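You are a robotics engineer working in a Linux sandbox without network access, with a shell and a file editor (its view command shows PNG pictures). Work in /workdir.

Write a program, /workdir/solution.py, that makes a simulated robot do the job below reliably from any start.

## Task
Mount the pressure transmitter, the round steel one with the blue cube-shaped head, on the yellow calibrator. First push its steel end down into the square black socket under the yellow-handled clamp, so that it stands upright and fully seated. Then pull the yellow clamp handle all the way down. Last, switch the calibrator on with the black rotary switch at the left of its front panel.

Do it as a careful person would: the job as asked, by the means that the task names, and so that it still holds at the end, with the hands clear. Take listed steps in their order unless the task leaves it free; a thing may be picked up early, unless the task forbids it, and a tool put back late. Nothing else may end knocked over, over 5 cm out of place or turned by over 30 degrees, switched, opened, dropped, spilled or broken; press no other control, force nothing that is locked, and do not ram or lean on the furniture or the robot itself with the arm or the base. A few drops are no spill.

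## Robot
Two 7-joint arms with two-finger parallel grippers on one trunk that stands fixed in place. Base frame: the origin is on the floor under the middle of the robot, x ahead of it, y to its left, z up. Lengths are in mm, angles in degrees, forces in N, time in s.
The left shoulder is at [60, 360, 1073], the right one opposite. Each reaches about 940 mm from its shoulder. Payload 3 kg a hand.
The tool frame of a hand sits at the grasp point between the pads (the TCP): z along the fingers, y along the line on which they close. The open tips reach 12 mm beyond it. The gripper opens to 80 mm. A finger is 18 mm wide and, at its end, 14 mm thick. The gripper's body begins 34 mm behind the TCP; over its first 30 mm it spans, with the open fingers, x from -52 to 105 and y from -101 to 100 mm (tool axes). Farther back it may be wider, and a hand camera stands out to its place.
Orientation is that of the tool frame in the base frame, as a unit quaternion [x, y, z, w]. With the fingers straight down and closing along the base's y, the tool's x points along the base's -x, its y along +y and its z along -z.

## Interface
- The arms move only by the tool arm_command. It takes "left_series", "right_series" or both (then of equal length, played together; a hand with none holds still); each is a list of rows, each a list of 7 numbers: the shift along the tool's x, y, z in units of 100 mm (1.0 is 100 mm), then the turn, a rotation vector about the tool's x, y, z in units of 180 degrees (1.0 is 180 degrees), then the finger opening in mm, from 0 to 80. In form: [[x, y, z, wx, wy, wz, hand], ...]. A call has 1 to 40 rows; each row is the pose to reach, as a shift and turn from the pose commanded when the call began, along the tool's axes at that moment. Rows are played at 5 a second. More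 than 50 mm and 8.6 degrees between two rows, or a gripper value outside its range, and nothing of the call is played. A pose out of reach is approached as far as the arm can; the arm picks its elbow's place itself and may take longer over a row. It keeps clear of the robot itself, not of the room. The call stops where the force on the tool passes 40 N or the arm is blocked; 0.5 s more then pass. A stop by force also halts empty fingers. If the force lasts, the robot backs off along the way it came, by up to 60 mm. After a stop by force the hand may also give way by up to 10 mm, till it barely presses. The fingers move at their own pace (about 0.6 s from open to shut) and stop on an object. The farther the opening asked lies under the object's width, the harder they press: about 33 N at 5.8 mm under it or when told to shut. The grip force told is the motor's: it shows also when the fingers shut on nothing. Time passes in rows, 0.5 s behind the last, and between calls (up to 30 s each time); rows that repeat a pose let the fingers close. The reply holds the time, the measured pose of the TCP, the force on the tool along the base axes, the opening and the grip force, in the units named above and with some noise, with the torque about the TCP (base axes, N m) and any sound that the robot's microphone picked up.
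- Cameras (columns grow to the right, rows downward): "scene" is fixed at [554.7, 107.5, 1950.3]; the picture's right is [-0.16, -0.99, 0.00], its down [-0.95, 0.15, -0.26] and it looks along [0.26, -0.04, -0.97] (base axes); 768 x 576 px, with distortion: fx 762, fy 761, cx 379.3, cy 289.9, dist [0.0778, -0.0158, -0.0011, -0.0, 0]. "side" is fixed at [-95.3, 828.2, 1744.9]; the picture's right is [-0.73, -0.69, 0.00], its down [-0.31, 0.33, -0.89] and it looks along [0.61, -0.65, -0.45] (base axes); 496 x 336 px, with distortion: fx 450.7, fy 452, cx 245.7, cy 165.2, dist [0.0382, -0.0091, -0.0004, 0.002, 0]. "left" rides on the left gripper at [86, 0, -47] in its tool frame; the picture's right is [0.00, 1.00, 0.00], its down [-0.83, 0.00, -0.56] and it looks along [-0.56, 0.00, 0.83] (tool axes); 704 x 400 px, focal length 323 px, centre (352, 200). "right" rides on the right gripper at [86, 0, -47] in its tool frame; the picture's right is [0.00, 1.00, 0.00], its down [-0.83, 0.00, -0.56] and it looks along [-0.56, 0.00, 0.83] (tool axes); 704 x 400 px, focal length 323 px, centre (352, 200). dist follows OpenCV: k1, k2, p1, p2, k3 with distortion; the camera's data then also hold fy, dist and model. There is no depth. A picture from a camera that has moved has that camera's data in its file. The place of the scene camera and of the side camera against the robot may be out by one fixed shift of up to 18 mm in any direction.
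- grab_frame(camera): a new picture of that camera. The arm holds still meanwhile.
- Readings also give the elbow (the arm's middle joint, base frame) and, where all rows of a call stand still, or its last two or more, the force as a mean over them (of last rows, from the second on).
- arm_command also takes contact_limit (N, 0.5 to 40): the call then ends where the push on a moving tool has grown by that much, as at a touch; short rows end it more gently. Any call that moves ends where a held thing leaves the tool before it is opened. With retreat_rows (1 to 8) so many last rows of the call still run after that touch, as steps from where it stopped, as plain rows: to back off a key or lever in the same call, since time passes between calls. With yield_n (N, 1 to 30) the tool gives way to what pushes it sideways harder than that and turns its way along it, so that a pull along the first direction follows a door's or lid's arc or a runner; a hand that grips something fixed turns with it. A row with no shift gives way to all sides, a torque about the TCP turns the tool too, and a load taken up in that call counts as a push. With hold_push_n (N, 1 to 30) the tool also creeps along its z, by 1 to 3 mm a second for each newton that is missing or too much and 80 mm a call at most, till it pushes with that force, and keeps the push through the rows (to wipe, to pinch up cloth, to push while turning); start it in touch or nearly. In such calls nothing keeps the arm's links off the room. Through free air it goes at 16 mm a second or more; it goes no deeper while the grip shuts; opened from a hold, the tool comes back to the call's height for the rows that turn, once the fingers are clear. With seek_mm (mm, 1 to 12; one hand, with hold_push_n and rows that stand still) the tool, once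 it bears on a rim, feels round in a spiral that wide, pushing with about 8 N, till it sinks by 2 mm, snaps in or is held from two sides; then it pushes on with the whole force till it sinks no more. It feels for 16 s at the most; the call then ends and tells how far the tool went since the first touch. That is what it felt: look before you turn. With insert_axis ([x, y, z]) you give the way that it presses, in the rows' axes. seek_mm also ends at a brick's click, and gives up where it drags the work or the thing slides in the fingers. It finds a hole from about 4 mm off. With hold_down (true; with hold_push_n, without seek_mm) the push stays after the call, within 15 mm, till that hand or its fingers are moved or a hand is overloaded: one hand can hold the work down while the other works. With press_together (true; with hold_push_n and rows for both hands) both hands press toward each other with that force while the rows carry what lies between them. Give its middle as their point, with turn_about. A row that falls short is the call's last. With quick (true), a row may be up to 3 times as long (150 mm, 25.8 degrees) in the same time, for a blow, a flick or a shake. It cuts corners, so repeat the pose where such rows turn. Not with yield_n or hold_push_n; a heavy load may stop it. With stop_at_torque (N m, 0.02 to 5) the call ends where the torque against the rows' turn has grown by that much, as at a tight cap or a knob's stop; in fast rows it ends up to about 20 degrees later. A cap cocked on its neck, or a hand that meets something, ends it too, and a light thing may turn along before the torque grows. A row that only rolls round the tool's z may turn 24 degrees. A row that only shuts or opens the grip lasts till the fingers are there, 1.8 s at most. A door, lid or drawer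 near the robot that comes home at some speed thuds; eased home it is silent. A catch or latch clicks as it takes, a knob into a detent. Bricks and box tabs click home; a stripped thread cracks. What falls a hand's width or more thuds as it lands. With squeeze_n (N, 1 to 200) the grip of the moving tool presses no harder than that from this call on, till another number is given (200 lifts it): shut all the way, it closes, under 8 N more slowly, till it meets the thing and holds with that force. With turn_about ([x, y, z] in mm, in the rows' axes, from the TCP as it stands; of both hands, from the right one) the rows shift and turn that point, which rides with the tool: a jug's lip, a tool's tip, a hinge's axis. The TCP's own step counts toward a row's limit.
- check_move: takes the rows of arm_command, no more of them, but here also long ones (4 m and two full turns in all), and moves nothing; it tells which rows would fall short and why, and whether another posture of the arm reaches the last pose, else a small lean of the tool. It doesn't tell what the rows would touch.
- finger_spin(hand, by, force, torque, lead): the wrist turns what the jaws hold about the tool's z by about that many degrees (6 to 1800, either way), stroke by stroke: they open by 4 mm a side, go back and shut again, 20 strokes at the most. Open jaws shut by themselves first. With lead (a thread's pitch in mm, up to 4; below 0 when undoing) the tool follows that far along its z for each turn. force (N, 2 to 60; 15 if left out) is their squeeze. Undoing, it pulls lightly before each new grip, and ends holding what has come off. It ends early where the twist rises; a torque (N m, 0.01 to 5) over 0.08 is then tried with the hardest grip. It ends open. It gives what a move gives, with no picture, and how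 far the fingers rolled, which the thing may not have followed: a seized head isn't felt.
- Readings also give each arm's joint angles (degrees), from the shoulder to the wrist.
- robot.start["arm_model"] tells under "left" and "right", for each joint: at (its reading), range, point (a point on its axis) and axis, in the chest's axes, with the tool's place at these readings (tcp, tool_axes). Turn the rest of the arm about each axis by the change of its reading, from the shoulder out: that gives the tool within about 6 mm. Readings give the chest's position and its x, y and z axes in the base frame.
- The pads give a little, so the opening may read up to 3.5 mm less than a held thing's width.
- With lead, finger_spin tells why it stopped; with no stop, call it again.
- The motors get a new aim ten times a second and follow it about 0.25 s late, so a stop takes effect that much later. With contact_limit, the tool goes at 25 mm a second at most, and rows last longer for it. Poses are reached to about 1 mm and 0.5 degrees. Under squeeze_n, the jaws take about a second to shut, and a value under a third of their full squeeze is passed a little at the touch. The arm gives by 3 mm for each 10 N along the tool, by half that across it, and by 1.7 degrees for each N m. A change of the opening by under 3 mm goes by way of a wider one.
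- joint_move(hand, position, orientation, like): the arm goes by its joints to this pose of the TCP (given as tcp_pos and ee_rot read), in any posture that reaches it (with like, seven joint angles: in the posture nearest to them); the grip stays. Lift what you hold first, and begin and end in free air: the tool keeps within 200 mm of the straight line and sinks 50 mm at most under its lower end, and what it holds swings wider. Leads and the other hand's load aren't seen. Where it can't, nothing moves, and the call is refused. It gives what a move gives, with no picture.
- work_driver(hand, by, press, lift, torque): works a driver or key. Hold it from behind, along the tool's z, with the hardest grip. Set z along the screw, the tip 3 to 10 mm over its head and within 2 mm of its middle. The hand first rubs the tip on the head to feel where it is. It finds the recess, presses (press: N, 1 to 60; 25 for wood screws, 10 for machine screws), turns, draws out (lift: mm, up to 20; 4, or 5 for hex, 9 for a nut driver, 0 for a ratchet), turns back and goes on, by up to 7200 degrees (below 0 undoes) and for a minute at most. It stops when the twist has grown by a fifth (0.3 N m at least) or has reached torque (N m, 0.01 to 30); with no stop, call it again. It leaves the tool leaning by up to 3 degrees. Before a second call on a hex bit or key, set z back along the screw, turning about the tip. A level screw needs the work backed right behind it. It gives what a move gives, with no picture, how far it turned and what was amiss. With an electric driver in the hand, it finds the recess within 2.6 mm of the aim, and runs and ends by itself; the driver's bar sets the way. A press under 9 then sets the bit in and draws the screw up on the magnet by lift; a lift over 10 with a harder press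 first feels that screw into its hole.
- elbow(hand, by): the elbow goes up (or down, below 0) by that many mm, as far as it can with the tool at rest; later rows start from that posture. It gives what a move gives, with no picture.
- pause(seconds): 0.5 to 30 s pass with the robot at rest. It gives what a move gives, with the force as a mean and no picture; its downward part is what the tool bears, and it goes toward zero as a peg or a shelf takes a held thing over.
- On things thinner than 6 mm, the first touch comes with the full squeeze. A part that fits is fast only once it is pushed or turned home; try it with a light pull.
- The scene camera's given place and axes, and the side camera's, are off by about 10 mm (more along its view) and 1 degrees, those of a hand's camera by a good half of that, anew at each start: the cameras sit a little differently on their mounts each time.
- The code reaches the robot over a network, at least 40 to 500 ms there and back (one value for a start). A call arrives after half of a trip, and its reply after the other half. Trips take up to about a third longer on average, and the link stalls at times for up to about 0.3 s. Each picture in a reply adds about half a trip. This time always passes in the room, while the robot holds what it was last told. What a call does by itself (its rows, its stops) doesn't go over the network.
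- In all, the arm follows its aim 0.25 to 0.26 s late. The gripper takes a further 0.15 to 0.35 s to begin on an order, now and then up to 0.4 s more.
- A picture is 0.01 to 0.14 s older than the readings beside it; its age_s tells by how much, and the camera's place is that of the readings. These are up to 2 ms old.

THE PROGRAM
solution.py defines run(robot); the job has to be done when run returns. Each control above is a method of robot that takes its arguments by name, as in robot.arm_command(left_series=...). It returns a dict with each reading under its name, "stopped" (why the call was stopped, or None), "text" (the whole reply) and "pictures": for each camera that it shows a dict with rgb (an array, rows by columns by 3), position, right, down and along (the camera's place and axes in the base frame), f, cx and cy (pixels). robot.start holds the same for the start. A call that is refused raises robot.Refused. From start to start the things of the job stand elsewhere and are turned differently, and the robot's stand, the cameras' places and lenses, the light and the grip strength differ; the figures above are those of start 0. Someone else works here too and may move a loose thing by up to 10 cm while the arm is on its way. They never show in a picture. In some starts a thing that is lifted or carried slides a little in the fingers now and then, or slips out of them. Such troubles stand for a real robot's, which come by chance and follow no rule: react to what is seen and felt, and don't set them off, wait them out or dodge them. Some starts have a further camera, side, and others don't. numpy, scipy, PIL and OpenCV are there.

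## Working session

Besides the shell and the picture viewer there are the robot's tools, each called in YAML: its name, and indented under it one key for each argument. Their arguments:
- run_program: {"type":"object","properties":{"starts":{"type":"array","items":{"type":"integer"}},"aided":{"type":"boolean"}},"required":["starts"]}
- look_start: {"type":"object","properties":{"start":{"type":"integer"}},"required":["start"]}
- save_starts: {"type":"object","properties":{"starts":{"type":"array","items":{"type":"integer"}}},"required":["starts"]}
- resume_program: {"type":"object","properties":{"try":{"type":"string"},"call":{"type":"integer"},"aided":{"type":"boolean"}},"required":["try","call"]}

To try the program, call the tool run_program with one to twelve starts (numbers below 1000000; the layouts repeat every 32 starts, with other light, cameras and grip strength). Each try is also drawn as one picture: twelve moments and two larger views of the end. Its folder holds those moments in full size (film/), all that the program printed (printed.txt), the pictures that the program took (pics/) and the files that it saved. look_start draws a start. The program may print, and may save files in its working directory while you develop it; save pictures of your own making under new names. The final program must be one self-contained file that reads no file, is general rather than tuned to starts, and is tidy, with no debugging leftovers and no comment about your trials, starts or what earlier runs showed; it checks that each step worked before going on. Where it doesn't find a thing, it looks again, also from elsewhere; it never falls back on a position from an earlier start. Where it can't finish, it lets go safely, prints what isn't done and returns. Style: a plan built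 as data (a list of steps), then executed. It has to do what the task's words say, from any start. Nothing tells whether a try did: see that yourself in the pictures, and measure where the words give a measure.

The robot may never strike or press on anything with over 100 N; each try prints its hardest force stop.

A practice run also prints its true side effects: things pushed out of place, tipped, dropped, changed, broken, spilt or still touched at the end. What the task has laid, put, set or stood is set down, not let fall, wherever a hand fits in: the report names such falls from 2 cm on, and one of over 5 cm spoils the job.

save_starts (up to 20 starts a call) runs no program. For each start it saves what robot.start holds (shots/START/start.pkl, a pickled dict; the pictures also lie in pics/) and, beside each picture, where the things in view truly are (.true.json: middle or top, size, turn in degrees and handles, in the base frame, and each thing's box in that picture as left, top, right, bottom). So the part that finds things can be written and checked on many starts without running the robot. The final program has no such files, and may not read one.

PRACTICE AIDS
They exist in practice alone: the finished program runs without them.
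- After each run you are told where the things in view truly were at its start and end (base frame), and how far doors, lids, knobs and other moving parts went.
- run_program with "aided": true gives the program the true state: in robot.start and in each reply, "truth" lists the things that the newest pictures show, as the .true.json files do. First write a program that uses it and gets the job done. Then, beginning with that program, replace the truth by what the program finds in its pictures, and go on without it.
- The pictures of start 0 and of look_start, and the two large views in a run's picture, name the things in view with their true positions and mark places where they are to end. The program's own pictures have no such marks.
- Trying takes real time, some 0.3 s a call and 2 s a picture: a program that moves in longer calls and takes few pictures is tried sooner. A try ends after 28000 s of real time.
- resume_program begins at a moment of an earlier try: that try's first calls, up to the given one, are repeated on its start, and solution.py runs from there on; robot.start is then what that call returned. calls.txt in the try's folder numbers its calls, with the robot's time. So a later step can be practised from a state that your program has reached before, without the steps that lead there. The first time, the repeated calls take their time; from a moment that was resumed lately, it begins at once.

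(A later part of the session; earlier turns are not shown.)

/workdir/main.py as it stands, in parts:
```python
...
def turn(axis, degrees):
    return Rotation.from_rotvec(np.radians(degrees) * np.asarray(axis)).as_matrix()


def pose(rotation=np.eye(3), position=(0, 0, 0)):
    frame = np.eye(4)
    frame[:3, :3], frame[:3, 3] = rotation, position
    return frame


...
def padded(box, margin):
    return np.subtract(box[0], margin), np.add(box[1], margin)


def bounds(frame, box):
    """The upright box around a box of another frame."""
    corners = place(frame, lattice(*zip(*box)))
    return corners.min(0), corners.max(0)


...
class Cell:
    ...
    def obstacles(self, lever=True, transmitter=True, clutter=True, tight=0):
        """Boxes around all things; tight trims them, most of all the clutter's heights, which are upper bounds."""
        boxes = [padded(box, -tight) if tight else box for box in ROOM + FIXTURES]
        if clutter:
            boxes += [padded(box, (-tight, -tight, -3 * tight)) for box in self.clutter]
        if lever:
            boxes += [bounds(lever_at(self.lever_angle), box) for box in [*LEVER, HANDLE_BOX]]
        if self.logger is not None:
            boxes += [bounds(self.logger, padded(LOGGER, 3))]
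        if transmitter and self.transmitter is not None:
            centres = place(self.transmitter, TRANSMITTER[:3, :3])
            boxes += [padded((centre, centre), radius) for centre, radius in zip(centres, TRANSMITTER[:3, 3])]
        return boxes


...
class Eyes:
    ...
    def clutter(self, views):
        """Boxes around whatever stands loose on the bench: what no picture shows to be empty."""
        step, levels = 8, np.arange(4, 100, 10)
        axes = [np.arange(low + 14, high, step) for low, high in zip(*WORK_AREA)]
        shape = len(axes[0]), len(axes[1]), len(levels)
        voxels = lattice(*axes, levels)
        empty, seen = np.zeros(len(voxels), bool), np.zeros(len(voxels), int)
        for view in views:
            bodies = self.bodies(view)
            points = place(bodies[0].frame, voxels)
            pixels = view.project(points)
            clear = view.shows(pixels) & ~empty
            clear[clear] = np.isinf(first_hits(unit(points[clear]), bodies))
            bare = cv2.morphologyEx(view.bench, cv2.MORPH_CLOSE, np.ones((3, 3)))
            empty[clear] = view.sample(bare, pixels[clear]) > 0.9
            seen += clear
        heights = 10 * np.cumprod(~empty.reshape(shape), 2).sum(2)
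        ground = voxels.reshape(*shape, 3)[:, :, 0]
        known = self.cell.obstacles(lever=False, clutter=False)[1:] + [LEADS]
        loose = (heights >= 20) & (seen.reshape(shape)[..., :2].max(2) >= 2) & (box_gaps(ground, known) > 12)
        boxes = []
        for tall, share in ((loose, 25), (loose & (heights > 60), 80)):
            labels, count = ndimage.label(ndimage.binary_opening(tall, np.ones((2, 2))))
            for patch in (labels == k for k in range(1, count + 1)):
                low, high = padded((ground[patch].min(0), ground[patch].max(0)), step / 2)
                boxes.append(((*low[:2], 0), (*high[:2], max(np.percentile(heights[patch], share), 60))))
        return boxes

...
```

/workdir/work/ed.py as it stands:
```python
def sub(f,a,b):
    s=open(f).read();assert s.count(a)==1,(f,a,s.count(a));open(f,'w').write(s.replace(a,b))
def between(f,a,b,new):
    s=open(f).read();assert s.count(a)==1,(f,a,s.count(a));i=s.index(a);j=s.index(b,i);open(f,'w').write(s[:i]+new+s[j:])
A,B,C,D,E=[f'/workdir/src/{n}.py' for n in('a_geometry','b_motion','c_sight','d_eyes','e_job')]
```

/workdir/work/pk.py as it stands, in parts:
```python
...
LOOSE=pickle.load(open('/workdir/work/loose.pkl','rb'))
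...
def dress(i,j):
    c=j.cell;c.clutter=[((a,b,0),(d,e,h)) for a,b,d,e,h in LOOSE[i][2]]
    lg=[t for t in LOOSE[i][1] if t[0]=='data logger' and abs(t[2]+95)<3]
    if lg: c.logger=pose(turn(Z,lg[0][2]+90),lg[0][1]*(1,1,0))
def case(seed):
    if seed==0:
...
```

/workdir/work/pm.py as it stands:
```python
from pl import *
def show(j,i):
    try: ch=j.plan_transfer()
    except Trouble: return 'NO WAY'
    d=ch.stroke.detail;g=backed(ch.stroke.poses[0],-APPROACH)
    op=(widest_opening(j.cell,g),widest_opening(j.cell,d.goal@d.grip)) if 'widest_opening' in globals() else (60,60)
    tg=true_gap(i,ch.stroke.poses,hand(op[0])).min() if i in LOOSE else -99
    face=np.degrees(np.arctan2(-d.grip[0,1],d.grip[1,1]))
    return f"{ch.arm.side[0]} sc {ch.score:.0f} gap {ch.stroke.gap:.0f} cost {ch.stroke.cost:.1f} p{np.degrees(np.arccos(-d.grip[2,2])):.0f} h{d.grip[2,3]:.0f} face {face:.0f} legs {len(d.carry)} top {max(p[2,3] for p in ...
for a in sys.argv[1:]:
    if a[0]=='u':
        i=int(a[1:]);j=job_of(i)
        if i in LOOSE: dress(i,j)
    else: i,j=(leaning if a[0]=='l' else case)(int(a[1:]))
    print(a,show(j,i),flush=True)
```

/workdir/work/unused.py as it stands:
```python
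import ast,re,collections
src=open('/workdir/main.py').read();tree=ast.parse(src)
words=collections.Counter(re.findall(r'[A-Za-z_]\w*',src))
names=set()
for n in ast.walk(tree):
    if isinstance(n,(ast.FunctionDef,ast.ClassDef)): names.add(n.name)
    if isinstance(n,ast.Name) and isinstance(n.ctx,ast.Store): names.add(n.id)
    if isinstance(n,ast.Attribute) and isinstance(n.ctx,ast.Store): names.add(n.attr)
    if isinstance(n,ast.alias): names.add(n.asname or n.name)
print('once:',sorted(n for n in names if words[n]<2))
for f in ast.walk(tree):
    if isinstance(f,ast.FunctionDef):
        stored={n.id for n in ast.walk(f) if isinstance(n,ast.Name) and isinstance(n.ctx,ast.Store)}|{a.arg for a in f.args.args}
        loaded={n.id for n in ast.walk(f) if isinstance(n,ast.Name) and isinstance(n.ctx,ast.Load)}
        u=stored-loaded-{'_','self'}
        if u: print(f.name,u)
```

```bash
cd /workdir && rm -f inject.json && cat > work/po.py <<'EOF'
from pk import *
for i in sorted(LOOSE):
    out=[]
    for a,b,d,e,h in LOOSE[i][2]:
        c=np.array([(a+d)/2,(b+e)/2]);near=min(LOOSE[i][1],key=lambda t:np.linalg.norm(t[1][:2]-c))
        if np.linalg.norm(near[1][:2]-c)<60:
            lo,hi=bounds(pose(turn(Z,near[2]),near[1]),(-np.array(near[3])/2,np.array(near[3])/2))
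            out.append(f"{near[0][:6]} {d-a}x{e-b}x{h} over {np.round(np.r_[lo[:2]-(a,b),(d,e)-hi[:2],h-hi[2]]).astype(int).tolist()}")
        else: out.append(f"? {d-a}x{e-b}x{h}@{c.round().astype(int).tolist()}")
    print(i,' | '.join(out))
EOF
cd work && OMP_NUM_THREADS=1 python po.py
```

```text
0 data l 32x56x90 over [2, 10, -4, -3, 10] | meter  48x96x60 over [-7, -14, 6, 6, 14] | meter  40x56x60 over [-9, 1, 2, -48, 14] | ? 96x24x60@[151, -418] | data l 32x48x100 over [2, 2, -4, -3, 20] | meter  24x72x80 over [-7, -14, -18, -18, 34] | meter  24x48x100 over [-9, 1, -14, -56, 54] | ? 64x16x80@[167, -414]
1 ? 16x16x60@[-185, -270] | meter  48x96x60 over [1, -6, -2, -2, 14] | meter  48x104x60 over [-1, -7, 2, 8, 14] | data l 40x80x75 over [0, 34, 6, -3, -5] | ? 72x24x100@[163, -418] | meter  32x72x90 over [1, -14, -18, -18, 44] | meter  16x80x82 over [-9, -7, -22, -16, 36] | data l 32x64x100 over [0, 18, -2, -3, 20] | ? 72x24x100@[163, -418]
2 meter  40x104x60 over [-7, -6, -3, 6, 14] | meter  48x88x60 over [-1, 1, 2, -16, 14] | data l 24x40x88 over [0, -4, -10, -5, 8] | ? 16x16x100@[111, -414] | ? 64x24x100@[167, -418] | meter  24x80x90 over [-7, -6, -19, -18, 44] | meter  32x88x100 over [-1, 1, -14, -16, 54] | data l 24x40x98 over [0, -4, -10, -5, 18] | ? 16x16x100@[111, -414] | ? 64x24x100@[167, -418]
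3 meter  48x104x60 over [1, 2, -2, -2, 14] | meter  56x80x60 over [-1, -7, 10, -16, 14] | ? 32x56x80@[-121, -306] | ? 88x24x100@[155, -418] | meter  16x32x80 over [-7, -14, -26, -58, 34] | meter  24x72x80 over [-1, -7, -22, -24, 34] | meter  16x16x74 over [-15, -70, -18, -18, 28] | ? 32x48x100@[-121, -302] | ? 72x24x100@[163, -418]
4 meter  56x96x60 over [1, 2, 5, -10, 14] | meter  48x104x60 over [-1, -7, 2, 8, 14] | data l 32x56x80 over [0, 13, -2, -5, 0] | ? 16x24x72@[119, -418] | ? 64x24x70@[167, -418] | meter  32x72x88 over [1, -14, -19, -18, 42] | meter  24x80x80 over [-1, -7, -22, -16, 34] | data l 32x48x100 over [0, 5, -2, -5, 20] | ? 16x24x100@[119, -418] | ? 64x24x90@[167, -418]
5 meter  40x96x60 over [-7, -6, -3, -2, 14] | meter  40x64x100 over [0, -64, -6, 24, 54] | data l 32x64x80 over [0, 16, -2, 0, 0] | ? 72x24x60@[163, -418] | meter  32x64x100 over [0, -64, -14, 24, 54] | meter  16x16x70 over [-15, -54, -19, -34, 24] | data l 32x48x100 over [0, 0, -2, 0, 20] | ? 72x16x90@[163, -414]
7 meter  48x120x60 over [1, 2, -2, 14, 14] | meter  48x88x60 over [-1, 1, 2, -16, 14] | data l 24x48x82 over [0, -1, -10, 0, 2] | ? 72x24x100@[163, -418] | ? 24x16x70@[187, 466] | meter  32x80x98 over [1, -6, -18, -18, 52] | meter  32x80x100 over [-1, 1, -14, -24, 54] | data l 24x48x100 over [0, -1, -10, 0, 20] | ? 72x24x100@[163, -418]
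8 meter  40x104x60 over [-7, -6, -3, 6, 14] | meter  56x152x60 over [0, 0, 10, 48, 14] | data l 32x56x82 over [0, 6, -2, 2, 2] | ? 88x24x70@[155, -418] | meter  24x80x80 over [-7, -6, -19, -18, 34] | meter  24x80x84 over [-8, 0, -14, -24, 38] | data l 32x56x100 over [0, 6, -2, 2, 20] | ? 88x24x90@[155, -418]
9 meter  56x104x60 over [1, 2, 6, -2, 14] | meter  56x112x60 over [-1, 1, 10, 8, 14] | data l 32x64x80 over [-2, 18, -1, -3, 0] | ? 104x24x100@[147, -418] | meter  32x80x90 over [1, -6, -18, -18, 44] | meter  32x104x100 over [-1, 1, -14, 0, 54] | data l 32x56x100 over [-2, 10, -1, -3, 20] | ? 104x24x100@[147, -418]
12 meter  48x104x60 over [1, 2, -3, -2, 14] | meter  40x96x60 over [0, -16, -6, 8, 14] | ? 24x40x60@[-141, 478] | data l 16x16x88 over [0, -26, -18, -6, 8] | ? 16x16x60@[119, 466] | meter  16x24x80 over [-7, -6, -27, -74, 34] | meter  16x40x80 over [-15, -38, -19, -26, 34] | meter  24x56x80 over [-8, -16, -14, -32, 34] | data l 16x16x100 over [0, -26, -18, -6, 20]
14 meter  40x96x60 over [-7, -6, -3, -2, 14] | meter  48x104x60 over [-1, -7, 2, 8, 14] | data l 32x64x80 over [0, 17, -2, -2, 0] | ? 96x24x60@[151, -418] | meter  32x80x100 over [-1, -7, -14, -16, 54] | meter  16x16x70 over [-15, -46, -19, -42, 24] | data l 32x48x100 over [0, 1, -2, -2, 20] | ? 96x16x90@[151, -414]
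15 meter  40x96x60 over [-7, -6, -2, -2, 14] | meter  40x112x70 over [-1, 1, -6, 8, 24] | ? 112x24x100@[143, -418] | meter  24x80x80 over [-7, -6, -18, -18, 34] | meter  32x104x100 over [-1, 1, -14, 0, 54] | ? 104x24x100@[147, -418]
16 meter  48x96x60 over [1, -6, -2, -2, 14] | data l 32x72x70 over [0, 24, -2, -1, -10] | meter  24x32x60 over [-25, -7, 2, -64, 14] | ? 80x24x60@[159, -418] | meter  32x88x90 over [1, -6, -18, -10, 44] | data l 32x56x100 over [0, 8, -2, -1, 20] | meter  16x16x100 over [-25, -15, -6, -72, 54] | ? 80x16x90@[159, -414]
17 ? 24x56x88@[-189, -386] | meter  48x96x60 over [1, -6, -2, -2, 14] | ? 96x24x70@[151, -418] | ? 24x56x100@[-189, -386] | meter  24x80x84 over [-7, -14, -18, -10, 38] | ? 96x24x90@[151, -418]
18 meter  48x104x60 over [1, 2, -3, -2, 14] | meter  56x88x60 over [-1, 1, 10, -16, 14] | data l 40x72x60 over [0, 29, 6, -6, -20] | ? 96x24x70@[151, -418] | meter  32x72x90 over [1, -6, -19, -26, 44] | meter  40x80x100 over [-1, -7, -6, -16, 54] | data l 32x48x100 over [0, 5, -2, -6, 20] | ? 96x24x90@[151, -418]
19 meter  56x96x60 over [1, -6, 6, -2, 14] | ? 48x72x60@[-137, 382] | ? 24x40x90@[-125, -322] | ? 96x24x70@[151, -418] | meter  32x80x90 over [1, -6, -18, -18, 44] | ? 32x72x100@[-145, 382] | ? 24x40x100@[-125, -322] | ? 96x24x90@[151, -418]
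20 meter  40x88x60 over [-7, -14, -3, -2, 14] | meter  40x144x60 over [0, 0, -6, 40, 14] | data l 32x64x80 over [0, 15, -2, 1, 0] | ? 64x24x70@[167, -418] | ? 16x16x100@[175, 466] | meter  24x40x80 over [-7, -14, -19, -50, 34] | meter  16x16x80 over [-15, -62, -19, -26, 34] | meter  24x80x80 over [-8, 0, -14, -24, 34] | data l 32x56x100 over [0, 7, -2, 1, 20] | ? 64x24x90@[167, -418] | ? 16x16x100@[175, 466]
21 meter  48x96x60 over [1, -6, -2, -2, 14] | meter  48x112x60 over [-1, 1, 2, 8, 14] | ? 104x24x70@[147, -418] | meter  24x80x90 over [-7, -6, -18, -18, 44] | meter  32x80x80 over [-1, 1, -14, -24, 34] | ? 104x24x90@[147, -418]
22 meter  48x96x60 over [1, -6, -2, -2, 14] | meter  48x104x60 over [0, 0, 2, 1, 14] | data l 24x48x90 over [0, 1, -11, -2, 10] | ? 32x24x100@[119, -418] | ? 48x24x100@[175, -418] | meter  24x56x80 over [-7, -30, -18, -18, 34] | meter  24x80x80 over [-8, -16, -14, -7, 34] | data l 24x48x100 over [0, 1, -11, -2, 20] | ? 32x24x100@[119, -418] | ? 48x24x100@[175, -418]
23 meter  48x96x60 over [1, -6, -2, -2, 14] | meter  48x112x60 over [-1, -7, 2, 16, 14] | data l 32x56x72 over [0, 12, -3, -5, -8] | ? 32x24x100@[183, 470] | meter  24x32x90 over [1, -6, -26, -66, 44] | meter  24x80x80 over [-1, -7, -22, -16, 34] | meter  16x40x80 over [-15, -46, -18, -18, 34] | data l 32x40x100 over [0, -4, -3, -5, 20] | ? 32x24x100@[183, 470]
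24 meter  48x96x60 over [1, -6, -3, -2, 14] | meter  48x152x60 over [0, 0, 2, 48, 14] | data l 32x48x80 over [0, 5, -2, -5, 0] | meter  24x72x90 over [-7, -6, -19, -26, 44] | meter  32x72x84 over [0, 0, -14, -32, 38] | data l 32x48x90 over [0, 5, -2, -5, 10]
25 meter  40x104x60 over [-7, -6, -3, 6, 14] | meter  40x88x60 over [0, -32, -6, 16, 14] | data l 64x120x60 over [0, 75, 30, -3, -20] | meter  24x64x86 over [-7, -14, -19, -26, 40] | meter  24x40x100 over [0, -32, -22, -32, 54] | data l 40x64x94 over [0, 19, 6, -3, 14]
27 data l 32x64x80 over [-3, 18, 1, -2, 0] | meter  40x80x60 over [-7, -6, -3, -18, 14] | ? 40x104x60@[-141, 398] | ? 88x24x60@[155, -418] | ? 24x16x60@[187, -126] | data l 32x48x100 over [-3, 2, 1, -2, 20] | meter  16x40x80 over [-15, -38, -19, -26, 34] | ? 24x64x82@[-141, 378] | ? 88x16x80@[155, -414]
28 meter  48x96x60 over [1, -6, -3, -2, 14] | meter  48x72x100 over [0, 0, 2, -32, 54] | data l 32x72x70 over [-1, 26, -1, -2, -10] | ? 96x24x100@[151, -418] | meter  32x80x90 over [1, -6, -19, -18, 44] | meter  40x72x100 over [0, 0, -6, -32, 54] | data l 32x56x100 over [-1, 10, -1, -2, 20] | ? 96x24x100@[151, -418]
29 meter  40x96x60 over [-7, -6, -3, -2, 14] | ? 40x72x60@[-141, 374] | data l 32x64x80 over [0, 18, -2, -2, 0] | ? 72x24x60@[163, -418] | ? 16x16x100@[191, 482] | meter  24x80x92 over [-7, -6, -19, -18, 46] | ? 24x72x100@[-141, 374] | data l 32x48x100 over [0, 2, -2, -2, 20] | ? 72x16x90@[163, -414] | ? 16x16x100@[191, 482]
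30 ? 16x16x60@[-209, 130] | meter  48x104x60 over [-7, -6, 6, 6, 14] | meter  48x88x60 over [-1, 1, 2, -16, 14] | data l 32x56x80 over [0, 10, -2, -2, 0] | ? 24x24x100@[115, -418] | ? 32x24x100@[183, -418] | meter  24x72x90 over [-7, -6, -18, -26, 44] | meter  32x88x100 over [-1, 1, -14, -16, 54] | data l 32x48x100 over [0, 2, -2, -2, 20] | ? 24x24x100@[115, -418] | ? 32x24x100@[183, -418]
```

```bash
cd /workdir && PYTHONPATH=work python - <<'EOF'
from ed import *
sub(B,'''"""Boxes around all things; tight trims them, most of all the clutter's heights, which are upper bounds."""''','''"""Boxes around all things; tight trims the fixed ones, and the clutter's heights, which are upper bounds."""''')
sub(B,"padded(box, (-tight, -tight, -3 * tight))","padded(box, -3 * tight * Z)")
sub(D,"low, high = padded((ground[patch].min(0), ground[patch].max(0)), step / 2)",
"""margin = np.maximum((40 - np.ptp(ground[patch], axis=0)) / 2 * (tall is loose), step / 2)
                low, high = padded((ground[patch].min(0), ground[patch].max(0)), margin)""")
EOF
python -c "import build"; cd work; cat pt.py; OMP_NUM_THREADS=1 timeout 500 python pm.py l0 l56 u13 u29
```

```text
from data import *
import time,types,json,copy
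from bench import load
import main
np.set_printoptions(suppress=True,precision=0,linewidth=200)
def tbox(t,Fi):
    c=place(Fi,t['centre']);R=Fi[:3,:3]@turn(Z,t['yaw']);h=np.abs(R)@np.array(t['size'])/2+4;return ((*(c-h)[:2],0),(*(c+h)[:2],max((c+h)[2],60)))
def job_of(i):
    s,T,F=load(i);F[2,3]=850;Fi=np.linalg.inv(F)
    j=Job(types.SimpleNamespace(start=s));c=j.cell;c.rig=F
    t=T['pressure transmitter'];c.transmitter=Fi@pose(turn(Z,t['yaw']-90),np.array(t['centre'])-48*Z)
    seen={}
    for f in glob.glob(f'shots/{i}/pics/*.true.json'):
        for t in json.load(open(f))['things']:
            if t['name'] in('data logger','meter register'): seen[tuple(t['centre'])]=t
    c.clutter=[tbox(t,Fi) for t in seen.values()]
    for a in c.arms: s[a.side+'_joint angles']=[-15,-35,0,105,0,105,0]
    j.arm=min(c.arms,key=lambda arm: np.linalg.norm(arm.chain.shoulder - c.rig[:3, 3]))
    j.rest=lambda a:None
    j.employ=lambda a:setattr(j,'arm',a)
    return j
def hp(T): return np.array([np.degrees(np.arctan2(-T[0,1],T[1,1])),np.degrees(np.arcsin(-T[2,0]))])
def solve(j,depth=4):
    out=[];c=j.cell
    for _ in range(depth):
        t0=time.time()
        try: ch=j.plan_transfer()
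        except Trouble: out.append(f'NO WAY {time.time()-t0:.0f}s');return out,False
        d=ch.stroke.detail;seat=d.goal[2,3]==SEAT
        out.append(f"{ch.arm.side[0]} sc {ch.score:.0f} gap {ch.stroke.gap:.0f} cost {ch.stroke.cost:.0f} grip p{np.degrees(np.arccos(-d.grip[2,2])):.0f} h{d.grip[2,3]:.0f} -> "+('SEAT' if seat else f'{place(d.goal,CENTRE)} t{tilt(d.goal):.0f}')+f' {time.time()-t0:.0f}s')
        if seat: return out,True
        c.transmitter=d.goal
    return out,False
if __name__=='__main__':
  for i in map(int,sys.argv[1:]):
    j=job_of(i);p=j.cell.transmitter[:2,3];out,ok=solve(j);print(i,p,' | '.join(out),'' if ok else 'FAIL',flush=True)Traceback (most recent call last):
  File "/workdir/work/pm.py", line 14, in <module>
    else: i,j=(leaning if a[0]=='l' else case)(int(a[1:]))
              ~~~~~~~~~~~~~~~~~~~~~~~~~~~~~~~~^^^^^^^^^^^^
  File "/workdir/work/pl.py", line 5, in leaning
    if seed==0: return case(0)
                       ~~~~^^^
  File "/workdir/work/pk.py", line 15, in case
    i=22;j=job_of(i);dress(i,j);j.cell.transmitter=pose(turn(Z,-123)@turn(Y,90)@turn(Z,180),(-98,223,20))@pose(position=-CENTRE);return i,j
           ~~~~~~^^^
  File "/workdir/work/pt.py", line 9, in job_of
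    s,T,F=load(i);F[2,3]=850;Fi=np.linalg.inv(F)
          ~~~~^^^
  File "/workdir/bench.py", line 5, in load
    s=pickle.load(open(f'shots/{i}/start.pkl','rb'));T={}
                  ~~~~^^^^^^^^^^^^^^^^^^^^^^^^^^^^^
FileNotFoundError: [Errno 2] No such file or directory: 'shots/22/start.pkl'
```

```bash
cd /workdir && PYTHONPATH=work python - <<'EOF'
from ed import *
sub(D,"for tall, share in ((loose, 25), (loose & (heights > 60), 80)):","for tall, share, least_width in ((loose, 25, 40), (loose & (heights > 60), 80, 0)):")
sub(D,"np.maximum((40 - np.ptp(ground[patch], axis=0)) / 2 * (tall is loose), step / 2)","np.maximum(least_width - np.ptp(ground[patch], axis=0), step) / 2")
sub('work/pk.py',"c=j.cell;c.clutter=[((a,b,0),(d,e,h)) for a,b,d,e,h in LOOSE[i][2]]","""c=j.cell;c.clutter=[((a,b,0),(d,e,h)) for a,b,d,e,h in LOOSE[i][2]]
    for k,(lo,hi) in enumerate(c.clutter):
        if not any(np.all(np.array(l2[:2])<=lo[:2]) and np.all(np.array(h2[:2])>=hi[:2]) for l2,h2 in c.clutter[:k]):
            m=np.r_[np.maximum(40-(np.subtract(hi,lo))[:2],0)/2,0];c.clutter[k]=(lo-m,hi+m)""")
EOF
python -c "import build"; OMP_NUM_THREADS=1 timeout 550 python work/pm.py l0 l56 u13 u29 u30 u1 u12
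```

```text
l0 NO WAY
l56 NO WAY
u13 r sc 12 gap 8 cost 18.5 p0 h88 face -0 legs 2 top 135 op (60, 60) true -99 stop
u29 r sc 32 gap 12 cost 2.0 p48 h84 face -0 legs 2 top 131 op (60, 60) true 11 SEAT
u30 l sc 34 gap 14 cost 2.6 p48 h84 face 180 legs 2 top 131 op (60, 60) true 39 SEAT
u1 l sc 28 gap 12 cost 2.7 p48 h84 face 180 legs 2 top 131 op (60, 60) true 42 SEAT
u12 r sc 26 gap 8 cost 3.2 p48 h84 face -0 legs 2 top 131 op (60, 60) true 50 SEAT
```

```bash
cd /workdir && PYTHONPATH=work python - <<'EOF'
from ed import *
sub(B,'''"""Boxes around all things; tight trims the fixed ones, and the clutter's heights, which are upper bounds."""''','''"""Boxes around all things; tight trims them, most of all the clutter's heights, which are upper bounds."""''')
sub(B,"padded(box, -3 * tight * Z)","padded(box, (-tight, -tight, -3 * tight))")
EOF
python -c "import build"; OMP_NUM_THREADS=1 timeout 550 python work/pm.py l0 l56 & 
cd /workdir; sleep 3; OMP_NUM_THREADS=1 timeout 550 python work/pm.py l1 l2 l3 l4 l5 l6 l7 l8; wait; cat work/pm2.txt | head -40
```

```text
l0 l sc -10 gap 9 cost 41.1 p105 h10 face 180 legs 3 top 135 op (50, 60) true 3 stop
l1 NO WAY
l56 NO WAY
l2 r sc -4 gap 8 cost 33.8 p120 h80 face -0 legs 2 top 72 op (60, 60) true 8 stop
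l3 r sc -3 gap 8 cost 32.6 p90 h44 face -15 legs 2 top 75 op (60, 60) true 28 stop
l4 l sc -3 gap 8 cost 32.9 p90 h44 face 75 legs 4 top 75 op (60, 60) true 21 stop
l5 l sc -5 gap 7 cost 34.7 p90 h44 face 15 legs 2 top 75 op (60, 60) true 14 stop
l6 l sc -9 gap 7 cost 38.1 p90 h28 face 180 legs 3 top 135 op (60, 60) true 23 stop
l7 r sc 19 gap 10 cost 12.8 p48 h87 face -0 legs 3 top 134 op (60, 60) true 20 SEAT
l8 l sc -12 gap 7 cost 40.5 p90 h12 face 180 legs 4 top 75 op (60, 60) true 10 stop
l0 l sc -10 gap 9 cost 41.1 p105 h10 face 180 legs 3 top 135 op (50, 60) true 3 stop
l1 NO WAY
l53 NO WAY
l56 r sc -5 gap 7 cost 35.0 p75 h85 face 90 legs 4 top 132 op (50, 60) true -11 SEAT
l68 NO WAY
l64 l sc -6 gap 15 cost 43.7 p105 h26 face 180 legs 3 top 135 op (60, 60) true 18 stop
l70 r sc -13 gap 7 cost 42.1 p105 h10 face -90 legs 3 top 135 op (60, 60) true 7 stop
l28 l sc 10 gap 8 cost 19.7 p42 h88 face 90 legs 2 top 135 op (60, 60) true 7 SEAT
c68 NO WAY
c82 NO WAY
c111 NO WAY
```

```bash
cd /workdir && awk 'length>120' main.py; python work/unused.py; cat solution.py; cat devsolution.py; ls inject.json; cat show.py | head -40; df -h /workdir | tail -1
```

```text
once: ['run']
import sys,traceback; sys.path.insert(0,'/workdir')
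from devrun import run
import sys,traceback; sys.path.insert(0,'/workdir')
from devrun import run
import sys,glob,re
# show.py RUN[:start] ... : the mounting part of the logs, briefly
full='-a' in sys.argv
for a in sys.argv[1:]:
  if a[0]=='-': continue
  n,_,st=a.partition(':')
  for d in sorted(glob.glob(f'/workdir/runs/{n}_start{st or "*"}')):
    print('#####',d.split('/')[-1])
    for l in open(d+'/printed.txt'):
        l=re.sub(r' M \[[^]]*\]| q \[[^]]*\]|np.float64|the force on the tool changed by as much.*| \[\]$','',l.rstrip());l=re.sub(r' +',' ',l).replace('[ ','[')
        if 'choose pull_clamp' in l and not full: break
        if 'register True' in l or l.startswith('---') or ('-b' in sys.argv and re.match(r'[lr] ',l) and 'stopped' not in l and 'heard' not in l): continue
        print(l[:330])
/dev/vda        252G  3.8G   78G   5% /ls: cannot access 'inject.json': No such file or directory
```

run_program:
  starts: [779017,580854,444670,13,29,12,656364,271060,781016,379164,837019,727173]
  aided: true

```text
start 779017: the program ran to its end; ended at 240 s after 127 calls; force stops 0; side effects: none; picture: runs/028_start779017/film.png
truly, at the start (base frame, mm): pressure transmitter middle [645.0, 134.0, 898.0], turned 10.0 degrees; transmitter port top [792.0, 269.0, 862.0], turned -45.0 degrees; transmitter clamp middle [841.0, 318.0, 1100.0], turned to 85.0 degrees (shut 0.0, open 85.0); loop calibrator power switch middle [830.0, 413.0, 895.0], turned to -0.0 degrees (shut 0.0, open 70.0)
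truly, at the end (base frame, mm): pressure transmitter middle [793.0, 269.0, 910.0], turned -46.0 degrees; transmitter port top [792.0, 269.0, 862.0], turned -45.0 degrees; transmitter clamp middle [773.0, 250.0, 1011.0], turned to 0.0 degrees (shut 0.0, open 85.0); loop calibrator power switch middle [830.0, 413.0, 895.0], turned to 70.0 degrees (shut 0.0, open 70.0); register clamp middle [608.0, 566.0, 1050.0], turned to 85.0 degrees (shut 0.0, open 85.0); register clamp head middle [582.0, 539.0, 1020.0], slid to -0.0 (shut 0.0, open 9.0); coil test contact head middle [441.0, 738.0, 1062.0], slid to -0.0 (shut 0.0, open 9.0)
truly, parts that move: transmitter clamp turns from 0 (shut) to 85 (open) degrees: 85 at the start, -0 to 85 on the way, 0 at the end; loop calibrator power switch turns from 0 (shut) to 70 (open) degrees: -0 at the start, -0 to 70 on the way, 70 at the end; transmitter clamp head slides from 0 (shut) to 9 (open) mm: -0 at the start, -0 to 4 on the way, 4 at the end; register clamp head slides from 0 (shut) to 9 (open) mm: -0 at the start, -0 to -0 on the way, -0 at the end; register clamp turns from 0 (shut) to 85 (open) degrees: 85 at the start, 85 to 85 on the way, 85 at the end; loop pressure dial turns from 0 (shut) to 180 (open) degrees: -0 at the start, -0 to -0 on the way, -0 at the end; register drive spindle slides from -1 (shut) to 17 (open) mm: 0 at the start, 0 to 0 on the way, 0 at the end; register run button slides from 0 (shut) to 4 (open) mm: -0 at the start, -0 to -0 on the way, -0 at the end
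s seated and clamped, and the calibrator is on.
                                                                                                                                                                                                                                                                                                                                                                                                                                                                                                                                                                                                                                                                                                                                                                                                                                                                                                                                                                                                                                                                                                                                                                                                                                                                                                                                                                                                                                                                                                                                                                                                                                                                                                                                                                                                                                                                                                                                                                                                                                                                                                                                                                                                                                                                                                                                                                                                                                                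                                                                                                  .

start 580854: the program ran to its end; ended at 267 s after 122 calls; force stops 0; side effects: none; picture: runs/028_start580854/film.png
truly, at the start (base frame, mm): pressure transmitter middle [438.0, 455.0, 898.0], turned 21.0 degrees; transmitter port top [721.0, 269.0, 862.0], turned -45.0 degrees; transmitter clamp middle [771.0, 318.0, 1100.0], turned to 85.0 degrees (shut 0.0, open 85.0); loop calibrator power switch middle [759.0, 413.0, 895.0], turned to -0.0 degrees (shut 0.0, open 70.0); register clamp middle [537.0, 566.0, 1050.0], turned to 85.0 degrees (shut 0.0, open 85.0); register clamp head middle [511.0, 539.0, 1020.0], slid to -0.0 (shut 0.0, open 9.0); coil test contact head middle [371.0, 738.0, 1062.0], slid to -0.0 (shut 0.0, open 9.0); coil test contact middle [395.0, 763.0, 1082.0], turned to 85.0 degrees (shut 0.0, open 85.0)
truly, at the end (base frame, mm): pressure transmitter middle [723.0, 270.0, 910.0], turned -45.0 degrees; transmitter port top [721.0, 269.0, 862.0], turned -45.0 degrees; transmitter clamp middle [702.0, 250.0, 1011.0], turned to 0.0 degrees (shut 0.0, open 85.0); loop calibrator power switch middle [759.0, 413.0, 895.0], turned to 70.0 degrees (shut 0.0, open 70.0); register clamp middle [537.0, 566.0, 1050.0], turned to 85.0 degrees (shut 0.0, open 85.0); register clamp head middle [511.0, 539.0, 1020.0], slid to -0.0 (shut 0.0, open 9.0); coil test contact head middle [371.0, 738.0, 1062.0], slid to -0.0 (shut 0.0, open 9.0); coil test contact middle [395.0, 763.0, 1082.0], turned to 85.0 degrees (shut 0.0, open 85.0)
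truly, parts that move: transmitter clamp turns from 0 (shut) to 85 (open) degrees: 85 at the start, -0 to 85 on the way, 0 at the end; loop calibrator power switch turns from 0 (shut) to 70 (open) degrees: -0 at the start, -0 to 70 on the way, 70 at the end; register clamp turns from 0 (shut) to 85 (open) degrees: 85 at the start, 85 to 85 on the way, 85 at the end; register clamp head slides from 0 (shut) to 9 (open) mm: -0 at the start, -0 to -0 on the way, -0 at the end; coil test contact head slides from 0 (shut) to 9 (open) mm: -0 at the start, -0 to -0 on the way, -0 at the end; coil test contact turns from 0 (shut) to 85 (open) degrees: 85 at the start, 85 to 85 on the way, 85 at the end; transmitter clamp head slides from 0 (shut) to 9 (open) mm: -0 at the start, -0 to 4 on the way, 4 at the end; loop pressure dial turns from 0 (shut) to 180 (open) degrees: -0 at the start, -0 to -0 on the way, -0 at the end
s seated and clamped, and the calibrator is on.
                                                                                                                                                                                                                                                                                                                                                                                                                                                                                                                                                                                                                                                                                                                                                                                                                                                                                                                                                                                                                                                                                                                                                                                                                                                                                                                                                                                                                                                                             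                                                                                                                                                                                                                                                                                                                                                                                                                                                                                                                                                                                                                                                                                                                                                                                                                                                                                                                                                                                                                                                                     .

start 444670: the program ran to its end; ended at 194 s after 100 calls; force stops 0; side effects: none; picture: runs/028_start444670/film.png
truly, at the start (base frame, mm): pressure transmitter middle [712.0, 1.0, 898.0], turned -135.0 degrees; transmitter port top [757.0, 233.0, 862.0], turned -45.0 degrees; transmitter clamp middle [806.0, 283.0, 1100.0], turned to 85.0 degrees (shut 0.0, open 85.0); loop calibrator power switch middle [795.0, 377.0, 895.0], turned to -0.0 degrees (shut 0.0, open 70.0); register clamp middle [573.0, 530.0, 1050.0], turned to 85.0 degrees (shut 0.0, open 85.0); register clamp head middle [547.0, 504.0, 1020.0], slid to -0.0 (shut 0.0, open 9.0)
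truly, at the end (base frame, mm): pressure transmitter middle [757.0, 234.0, 910.0], turned -45.0 degrees; transmitter port top [757.0, 233.0, 862.0], turned -45.0 degrees; transmitter clamp middle [738.0, 214.0, 1011.0], turned to 0.0 degrees (shut 0.0, open 85.0); loop calibrator power switch middle [795.0, 377.0, 895.0], turned to 70.0 degrees (shut 0.0, open 70.0); register clamp middle [573.0, 530.0, 1050.0], turned to 85.0 degrees (shut 0.0, open 85.0); register clamp head middle [547.0, 504.0, 1020.0], slid to -0.0 (shut 0.0, open 9.0)
truly, parts that move: transmitter clamp turns from 0 (shut) to 85 (open) degrees: 85 at the start, -0 to 85 on the way, 0 at the end; loop calibrator power switch turns from 0 (shut) to 70 (open) degrees: -0 at the start, -0 to 70 on the way, 70 at the end; register clamp turns from 0 (shut) to 85 (open) degrees: 85 at the start, 85 to 85 on the way, 85 at the end; register clamp head slides from 0 (shut) to 9 (open) mm: -0 at the start, -0 to -0 on the way, -0 at the end; transmitter clamp head slides from 0 (shut) to 9 (open) mm: -0 at the start, -0 to 4 on the way, 4 at the end; loop pressure dial turns from 0 (shut) to 180 (open) degrees: -0 at the start, -0 to -0 on the way, -0 at the end; register run button slides from 0 (shut) to 4 (open) mm: -0 at the start, -0 to -0 on the way, -0 at the end; register drive spindle slides from -1 (shut) to 17 (open) mm: 0 at the start, 0 to 0 on the way, 0 at the end
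s seated and clamped, and the calibrator is on.
                                                                                                                                                                                                                                                                                                                                                                                                                                                                                                                                                                                                                                                                                                                                                                                                                                                                                                                                                                                                                                                                                                                                                                                                                                                                                                                                                                                                                                                                                                                                                                                                                                                                                                                                                                                                                                                                                                                                                                                                                                                                                                                                                                                                                                                                                                                                                                                                                                                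                                                                                                  .

start 13: the program ran to its end; ended at 222 s after 130 calls; force stops 0; side effects: none; picture: runs/028_start13/film.png
truly, at the start (base frame, mm): pressure transmitter middle [773.0, -324.0, 898.0], turned 132.0 degrees; transmitter port top [700.0, -170.0, 862.0], turned -90.0 degrees; transmitter clamp middle [770.0, -170.0, 1100.0], turned to 85.0 degrees (shut 0.0, open 85.0); loop calibrator power switch middle [829.0, -95.0, 895.0], turned to -0.0 degrees (shut 0.0, open 70.0)
truly, at the end (base frame, mm): pressure transmitter middle [700.0, -170.0, 910.0], turned 90.0 degrees; transmitter port top [700.0, -170.0, 862.0], turned -90.0 degrees; transmitter clamp middle [673.0, -170.0, 1011.0], turned to 0.0 degrees (shut 0.0, open 85.0); loop calibrator power switch middle [829.0, -95.0, 895.0], turned to 70.0 degrees (shut 0.0, open 70.0)
truly, parts that move: transmitter clamp turns from 0 (shut) to 85 (open) degrees: 85 at the start, -0 to 85 on the way, 0 at the end; loop calibrator power switch turns from 0 (shut) to 70 (open) degrees: -0 at the start, -0 to 70 on the way, 70 at the end; transmitter clamp head slides from 0 (shut) to 9 (open) mm: -0 at the start, -0 to 4 on the way, 4 at the end; loop pressure dial turns from 0 (shut) to 180 (open) degrees: -0 at the start, -0 to -0 on the way, -0 at the end; logger read button slides from 0 (shut) to 4 (open) mm: -0 at the start, -0 to -0 on the way, -0 at the end; register clamp head slides from 0 (shut) to 9 (open) mm: -0 at the start, -0 to -0 on the way, -0 at the end; register clamp turns from 0 (shut) to 85 (open) degrees: 85 at the start, 85 to 85 on the way, 85 at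 the end; register run button slides from 0 (shut) to 4 (open) mm: -0 at the start, -0 to -0 on the way, -0 at the end
s seated and clamped, and the calibrator is on.
                                                                                                                                                                                                                                                                                                                                                                                                                                                                                                                                                                                                                                                                                                                                                                                                                                                                                                                                                                                                                                                                                                                                                                                                                                                                                                                                                                                                                                                                                                                                                                                                                                                                                                                                                                                                                                                                                                                                                                                                                                                                                                                                                                                                                                                                                                                         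                                                                                                                                                                                                                         .

start 29: the program ran to its end; ended at 183 s after 109 calls; force stops 0; side effects: none; picture: runs/028_start29/film.png
truly, at the start (base frame, mm): pressure transmitter middle [680.0, -238.0, 898.0], turned 39.0 degrees; transmitter port top [750.0, -120.0, 862.0], turned -90.0 degrees; transmitter clamp middle [820.0, -120.0, 1100.0], turned to 85.0 degrees (shut 0.0, open 85.0); loop calibrator power switch middle [879.0, -45.0, 895.0], turned to -0.0 degrees (shut 0.0, open 70.0); transmitter clamp head middle [786.0, -120.0, 1070.0], slid to -0.0 (shut 0.0, open 9.0)
truly, at the end (base frame, mm): pressure transmitter middle [751.0, -120.0, 910.0], turned 90.0 degrees; transmitter port top [750.0, -120.0, 862.0], turned -90.0 degrees; transmitter clamp middle [723.0, -120.0, 1011.0], turned to -0.0 degrees (shut 0.0, open 85.0); loop calibrator power switch middle [879.0, -45.0, 895.0], turned to 70.0 degrees (shut 0.0, open 70.0)
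truly, parts that move: transmitter clamp turns from 0 (shut) to 85 (open) degrees: 85 at the start, -0 to 85 on the way, -0 at the end; loop calibrator power switch turns from 0 (shut) to 70 (open) degrees: -0 at the start, -0 to 70 on the way, 70 at the end; transmitter clamp head slides from 0 (shut) to 9 (open) mm: -0 at the start, -0 to 4 on the way, 4 at the end; loop pressure dial turns from 0 (shut) to 180 (open) degrees: -0 at the start, -0 to -0 on the way, -0 at the end; logger read button slides from 0 (shut) to 4 (open) mm: -0 at the start, -0 to -0 on the way, -0 at the end; register clamp head slides from 0 (shut) to 9 (open) mm: -0 at the start, -0 to -0 on the way, -0 at the end; register clamp turns from 0 (shut) to 85 (open) degrees: 85 at the start, 85 to 85 on the way, 85 at the end; register run button slides from 0 (shut) to 4 (open) mm: -0 at the start, -0 to -0 on the way, -0 at the end
s seated and clamped, and the calibrator is on.
                                                                                                                                                                                                                                                                                                                                                                                                                                                                                                                                                                                                                                                                                                                                                                                                                                                                                                                                                                                                                                                                                                                                                                                                                                                                                                                                                                                                                                                                                   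                                                                                                                                                                                                                                                                                                                                                                                                                                                                                                                                                                                                                                                                                                                                                                                                                                                                                                                                                                                                                                                               .

start 12: the program ran to its end; ended at 204 s after 107 calls; force stops 0; side effects: none; picture: runs/028_start12/film.png
truly, at the start (base frame, mm): pressure transmitter middle [743.0, -255.0, 898.0], turned 27.0 degrees; transmitter port top [700.0, -370.0, 862.0], turned -90.0 degrees; transmitter clamp middle [770.0, -370.0, 1100.0], turned to 85.0 degrees (shut 0.0, open 85.0); loop calibrator power switch middle [829.0, -295.0, 895.0], turned to -0.0 degrees (shut 0.0, open 70.0)
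truly, at the end (base frame, mm): pressure transmitter middle [701.0, -370.0, 910.0], turned 59.0 degrees; transmitter port top [700.0, -370.0, 862.0], turned -90.0 degrees; transmitter clamp middle [673.0, -370.0, 1011.0], turned to 0.0 degrees (shut 0.0, open 85.0); loop calibrator power switch middle [829.0, -295.0, 895.0], turned to 70.0 degrees (shut 0.0, open 70.0)
truly, parts that move: transmitter clamp turns from 0 (shut) to 85 (open) degrees: 85 at the start, -0 to 85 on the way, 0 at the end; loop calibrator power switch turns from 0 (shut) to 70 (open) degrees: -0 at the start, -0 to 70 on the way, 70 at the end; transmitter clamp head slides from 0 (shut) to 9 (open) mm: -0 at the start, -0 to 4.2 on the way, 4 at the end; loop pressure dial turns from 0 (shut) to 180 (open) degrees: -0 at the start, -0 to -0 on the way, -0 at the end; register clamp head slides from 0 (shut) to 9 (open) mm: -0 at the start, -0 to -0 on the way, -0 at the end; register clamp turns from 0 (shut) to 85 (open) degrees: 85 at the start, 85 to 85 on the way, 85 at the end; register run button slides from 0 (shut) to 4 (open) mm: -0 at the start, -0 to -0 on the way, -0 at the end; register drive spindle slides from -1 (shut) to 17 (open) mm: 0 at the start, 0 to 0 on the way, 0 at the end
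s seated and clamped, and the calibrator is on.
                                                                                                                                                                                                                                                                                                                                                                                                                                                                                                                                                                                                                                                                                                                                                                                                                                                                                                                                                                                                                                                                                                                                                                                                                                                                                                                                                                                                                                                                                                                                                                                                                                                                                                                                                                                                                                                                                                                                                                                                                                                                                                                                                                                                                                                                                                                                                                                                                                                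                                                                                                  .

start 656364: the program ran to its end; ended at 210 s after 103 calls; force stops 0; side effects: none; picture: runs/028_start656364/film.png
truly, at the start (base frame, mm): pressure transmitter middle [743.0, -255.0, 898.0], turned 27.0 degrees; transmitter port top [700.0, -370.0, 862.0], turned -90.0 degrees; transmitter clamp middle [770.0, -370.0, 1100.0], turned to 85.0 degrees (shut 0.0, open 85.0); loop calibrator power switch middle [829.0, -295.0, 895.0], turned to -0.0 degrees (shut 0.0, open 70.0); transmitter clamp head middle [736.0, -370.0, 1070.0], slid to -0.0 (shut 0.0, open 9.0)
truly, at the end (base frame, mm): pressure transmitter middle [700.0, -370.0, 910.0], turned 59.0 degrees; transmitter port top [700.0, -370.0, 862.0], turned -90.0 degrees; transmitter clamp middle [673.0, -370.0, 1011.0], turned to 0.0 degrees (shut 0.0, open 85.0); loop calibrator power switch middle [829.0, -295.0, 895.0], turned to 70.0 degrees (shut 0.0, open 70.0)
truly, parts that move: transmitter clamp turns from 0 (shut) to 85 (open) degrees: 85 at the start, -0 to 85 on the way, 0 at the end; loop calibrator power switch turns from 0 (shut) to 70 (open) degrees: -0 at the start, -0 to 70 on the way, 70 at the end; transmitter clamp head slides from 0 (shut) to 9 (open) mm: -0 at the start, -0 to 4.1 on the way, 4 at the end; loop pressure dial turns from 0 (shut) to 180 (open) degrees: -0 at the start, -0 to -0 on the way, -0 at the end; register clamp head slides from 0 (shut) to 9 (open) mm: -0 at the start, -0 to -0 on the way, -0 at the end; register clamp turns from 0 (shut) to 85 (open) degrees: 85 at the start, 85 to 85 on the way, 85 at the end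; register drive spindle slides from -1 (shut) to 17 (open) mm: 0 at the start, 0 to 0 on the way, 0 at the end; register run button slides from 0 (shut) to 4 (open) mm: -0 at the start, -0 to -0 on the way, -0 at the end
s seated and clamped, and the calibrator is on.
                                                                                                                                                                                                                                                                                                                                                                                                                                                                                                                                                                                                                                                                                                                                                                                                                                                                                                                                                                                                                                                                                                                                                                                                                                                                                                                                                                                                                                                                                                                                                                                                                                                                                                                                                                                                                                                                                                                                                                                                                                                                                                                                                                                                                  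                                                                                                                                                                                                                                                                                                                                .

start 271060: the program ran to its end; ended at 179 s after 109 calls; force stops 0; side effects: none; picture: runs/028_start271060/film.png
truly, at the start (base frame, mm): pressure transmitter middle [711.0, -268.0, 898.0], turned -34.0 degrees; transmitter port top [700.0, -420.0, 862.0], turned -90.0 degrees; transmitter clamp middle [770.0, -420.0, 1100.0], turned to 85.0 degrees (shut 0.0, open 85.0); loop calibrator power switch middle [829.0, -345.0, 895.0], turned to -0.0 degrees (shut 0.0, open 70.0)
truly, at the end (base frame, mm): pressure transmitter middle [700.0, -420.0, 910.0], turned -75.0 degrees; transmitter port top [700.0, -420.0, 862.0], turned -90.0 degrees; transmitter clamp middle [673.0, -420.0, 1011.0], turned to 0.0 degrees (shut 0.0, open 85.0); loop calibrator power switch middle [829.0, -345.0, 895.0], turned to 70.0 degrees (shut 0.0, open 70.0)
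truly, parts that move: transmitter clamp turns from 0 (shut) to 85 (open) degrees: 85 at the start, -0 to 85 on the way, 0 at the end; loop calibrator power switch turns from 0 (shut) to 70 (open) degrees: -0 at the start, -0 to 70 on the way, 70 at the end; transmitter clamp head slides from 0 (shut) to 9 (open) mm: -0 at the start, -0 to 4 on the way, 4 at the end; loop pressure dial turns from 0 (shut) to 180 (open) degrees: -0 at the start, -0 to -0 on the way, -0 at the end; register clamp head slides from 0 (shut) to 9 (open) mm: -0 at the start, -0 to -0 on the way, -0 at the end; register clamp turns from 0 (shut) to 85 (open) degrees: 85 at the start, 85 to 85 on the way, 85 at the end; register drive spindle slides from -1 (shut) to 17 (open) mm: 0 at the start, 0 to 0 on the way, 0 at the end; register run button slides from 0 (shut) to 4 (open) mm: -0 at the start, -0 to -0 on the way, -0 at the end
s seated and clamped, and the calibrator is on.
                                                                                                                                                                                                                                                                                                                                                                                                                                                                                                                                                                                                                                                                                                                                                                                                                                                                                                                                                                                                                                                                                                                                                                                                                                                                                                                                                                                                                                                                                  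                                                                                                                                                                                                                                                                                                                                                                                                                                                                                                                                                                                                                                                                                                                                                                                                                                                                                                                                                                                                                                                                .

start 781016: the program ran to its end; ended at 212 s after 109 calls; force stops 0; side effects: none; picture: runs/028_start781016/film.png
truly, at the start (base frame, mm): pressure transmitter middle [656.0, -279.0, 898.0], turned -6.0 degrees; transmitter port top [700.0, -370.0, 862.0], turned -90.0 degrees; transmitter clamp middle [770.0, -370.0, 1100.0], turned to 85.0 degrees (shut 0.0, open 85.0); loop calibrator power switch middle [829.0, -295.0, 895.0], turned to -0.0 degrees (shut 0.0, open 70.0); transmitter clamp head middle [736.0, -370.0, 1070.0], slid to -0.0 (shut 0.0, open 9.0)
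truly, at the end (base frame, mm): pressure transmitter middle [700.0, -370.0, 910.0], turned -15.0 degrees; transmitter port top [700.0, -370.0, 862.0], turned -90.0 degrees; transmitter clamp middle [673.0, -370.0, 1011.0], turned to 0.0 degrees (shut 0.0, open 85.0); loop calibrator power switch middle [829.0, -295.0, 895.0], turned to 70.0 degrees (shut 0.0, open 70.0)
truly, parts that move: transmitter clamp turns from 0 (shut) to 85 (open) degrees: 85 at the start, -0 to 85 on the way, 0 at the end; loop calibrator power switch turns from 0 (shut) to 70 (open) degrees: -0 at the start, -0 to 70 on the way, 70 at the end; transmitter clamp head slides from 0 (shut) to 9 (open) mm: -0 at the start, -0 to 4.1 on the way, 4 at the end; loop pressure dial turns from 0 (shut) to 180 (open) degrees: -0 at the start, -0 to -0 on the way, -0 at the end; register clamp head slides from 0 (shut) to 9 (open) mm: -0 at the start, -0 to -0 on the way, -0 at the end; register clamp turns from 0 (shut) to 85 (open) degrees: 85 at the start, 85 to 85 on the way, 85 at the end; register drive spindle slides from -1 (shut) to 17 (open) mm: 0 at the start, 0 to 0 on the way, 0 at the end; register run button slides from 0 (shut) to 4 (open) mm: -0 at the start, -0 to -0 on the way, -0 at the end
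s seated and clamped, and the calibrator is on.
                                                                                                                                                                                                                                                                                                                                                                                                                                                                                                                                                                                                                                                                                                                                                                                                                                                                                                                                                                                                                                                                                                                                                                                                                                                                                                                                                                                                                                                                                                                                                                                                                                                                                                                                                                                                                                                                                                                                                                                                                                                                                                                                                                                                                                                                                                                                                                                                                                                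                                                                                                  .

start 379164: the program ran to its end; ended at 401 s after 190 calls; force stops 0; side effects: none; picture: runs/028_start379164/film.png
truly, at the start (base frame, mm): pressure transmitter middle [399.0, 571.0, 898.0], turned -109.0 degrees; transmitter port top [370.0, 700.0, 862.0], turned 0.0 degrees; transmitter clamp middle [370.0, 770.0, 1100.0], turned to 85.0 degrees (shut 0.0, open 85.0); loop calibrator power switch middle [295.0, 829.0, 895.0], turned to -0.0 degrees (shut 0.0, open 70.0); transmitter clamp head middle [370.0, 736.0, 1070.0], slid to -0.0 (shut 0.0, open 9.0)
truly, at the end (base frame, mm): pressure transmitter middle [369.0, 701.0, 910.0], turned -179.0 degrees; transmitter port top [370.0, 700.0, 862.0], turned 0.0 degrees; transmitter clamp middle [370.0, 673.0, 1011.0], turned to 0.0 degrees (shut 0.0, open 85.0); loop calibrator power switch middle [295.0, 829.0, 895.0], turned to 70.0 degrees (shut 0.0, open 70.0)
truly, parts that move: transmitter clamp turns from 0 (shut) to 85 (open) degrees: 85 at the start, -0 to 85 on the way, 0 at the end; loop calibrator power switch turns from 0 (shut) to 70 (open) degrees: -0 at the start, -0 to 70 on the way, 70 at the end; transmitter clamp head slides from 0 (shut) to 9 (open) mm: -0 at the start, -0 to 4 on the way, 4 at the end; register clamp head slides from 0 (shut) to 9 (open) mm: -0 at the start, -0 to -0 on the way, -0 at the end; register clamp turns from 0 (shut) to 85 (open) degrees: 85 at the start, 85 to 85 on the way, 85 at the end; loop pressure dial turns from 0 (shut) to 180 (open) degrees: -0 at the start, -0 to -0 on the way, -0 at the end; register run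 button slides from 0 (shut) to 4 (open) mm: -0 at the start, -0 to -0 on the way, -0 at the end; register drive spindle slides from -1 (shut) to 17 (open) mm: 0 at the start, 0 to 0 on the way, 0 at the end
s seated and clamped, and the calibrator is on.
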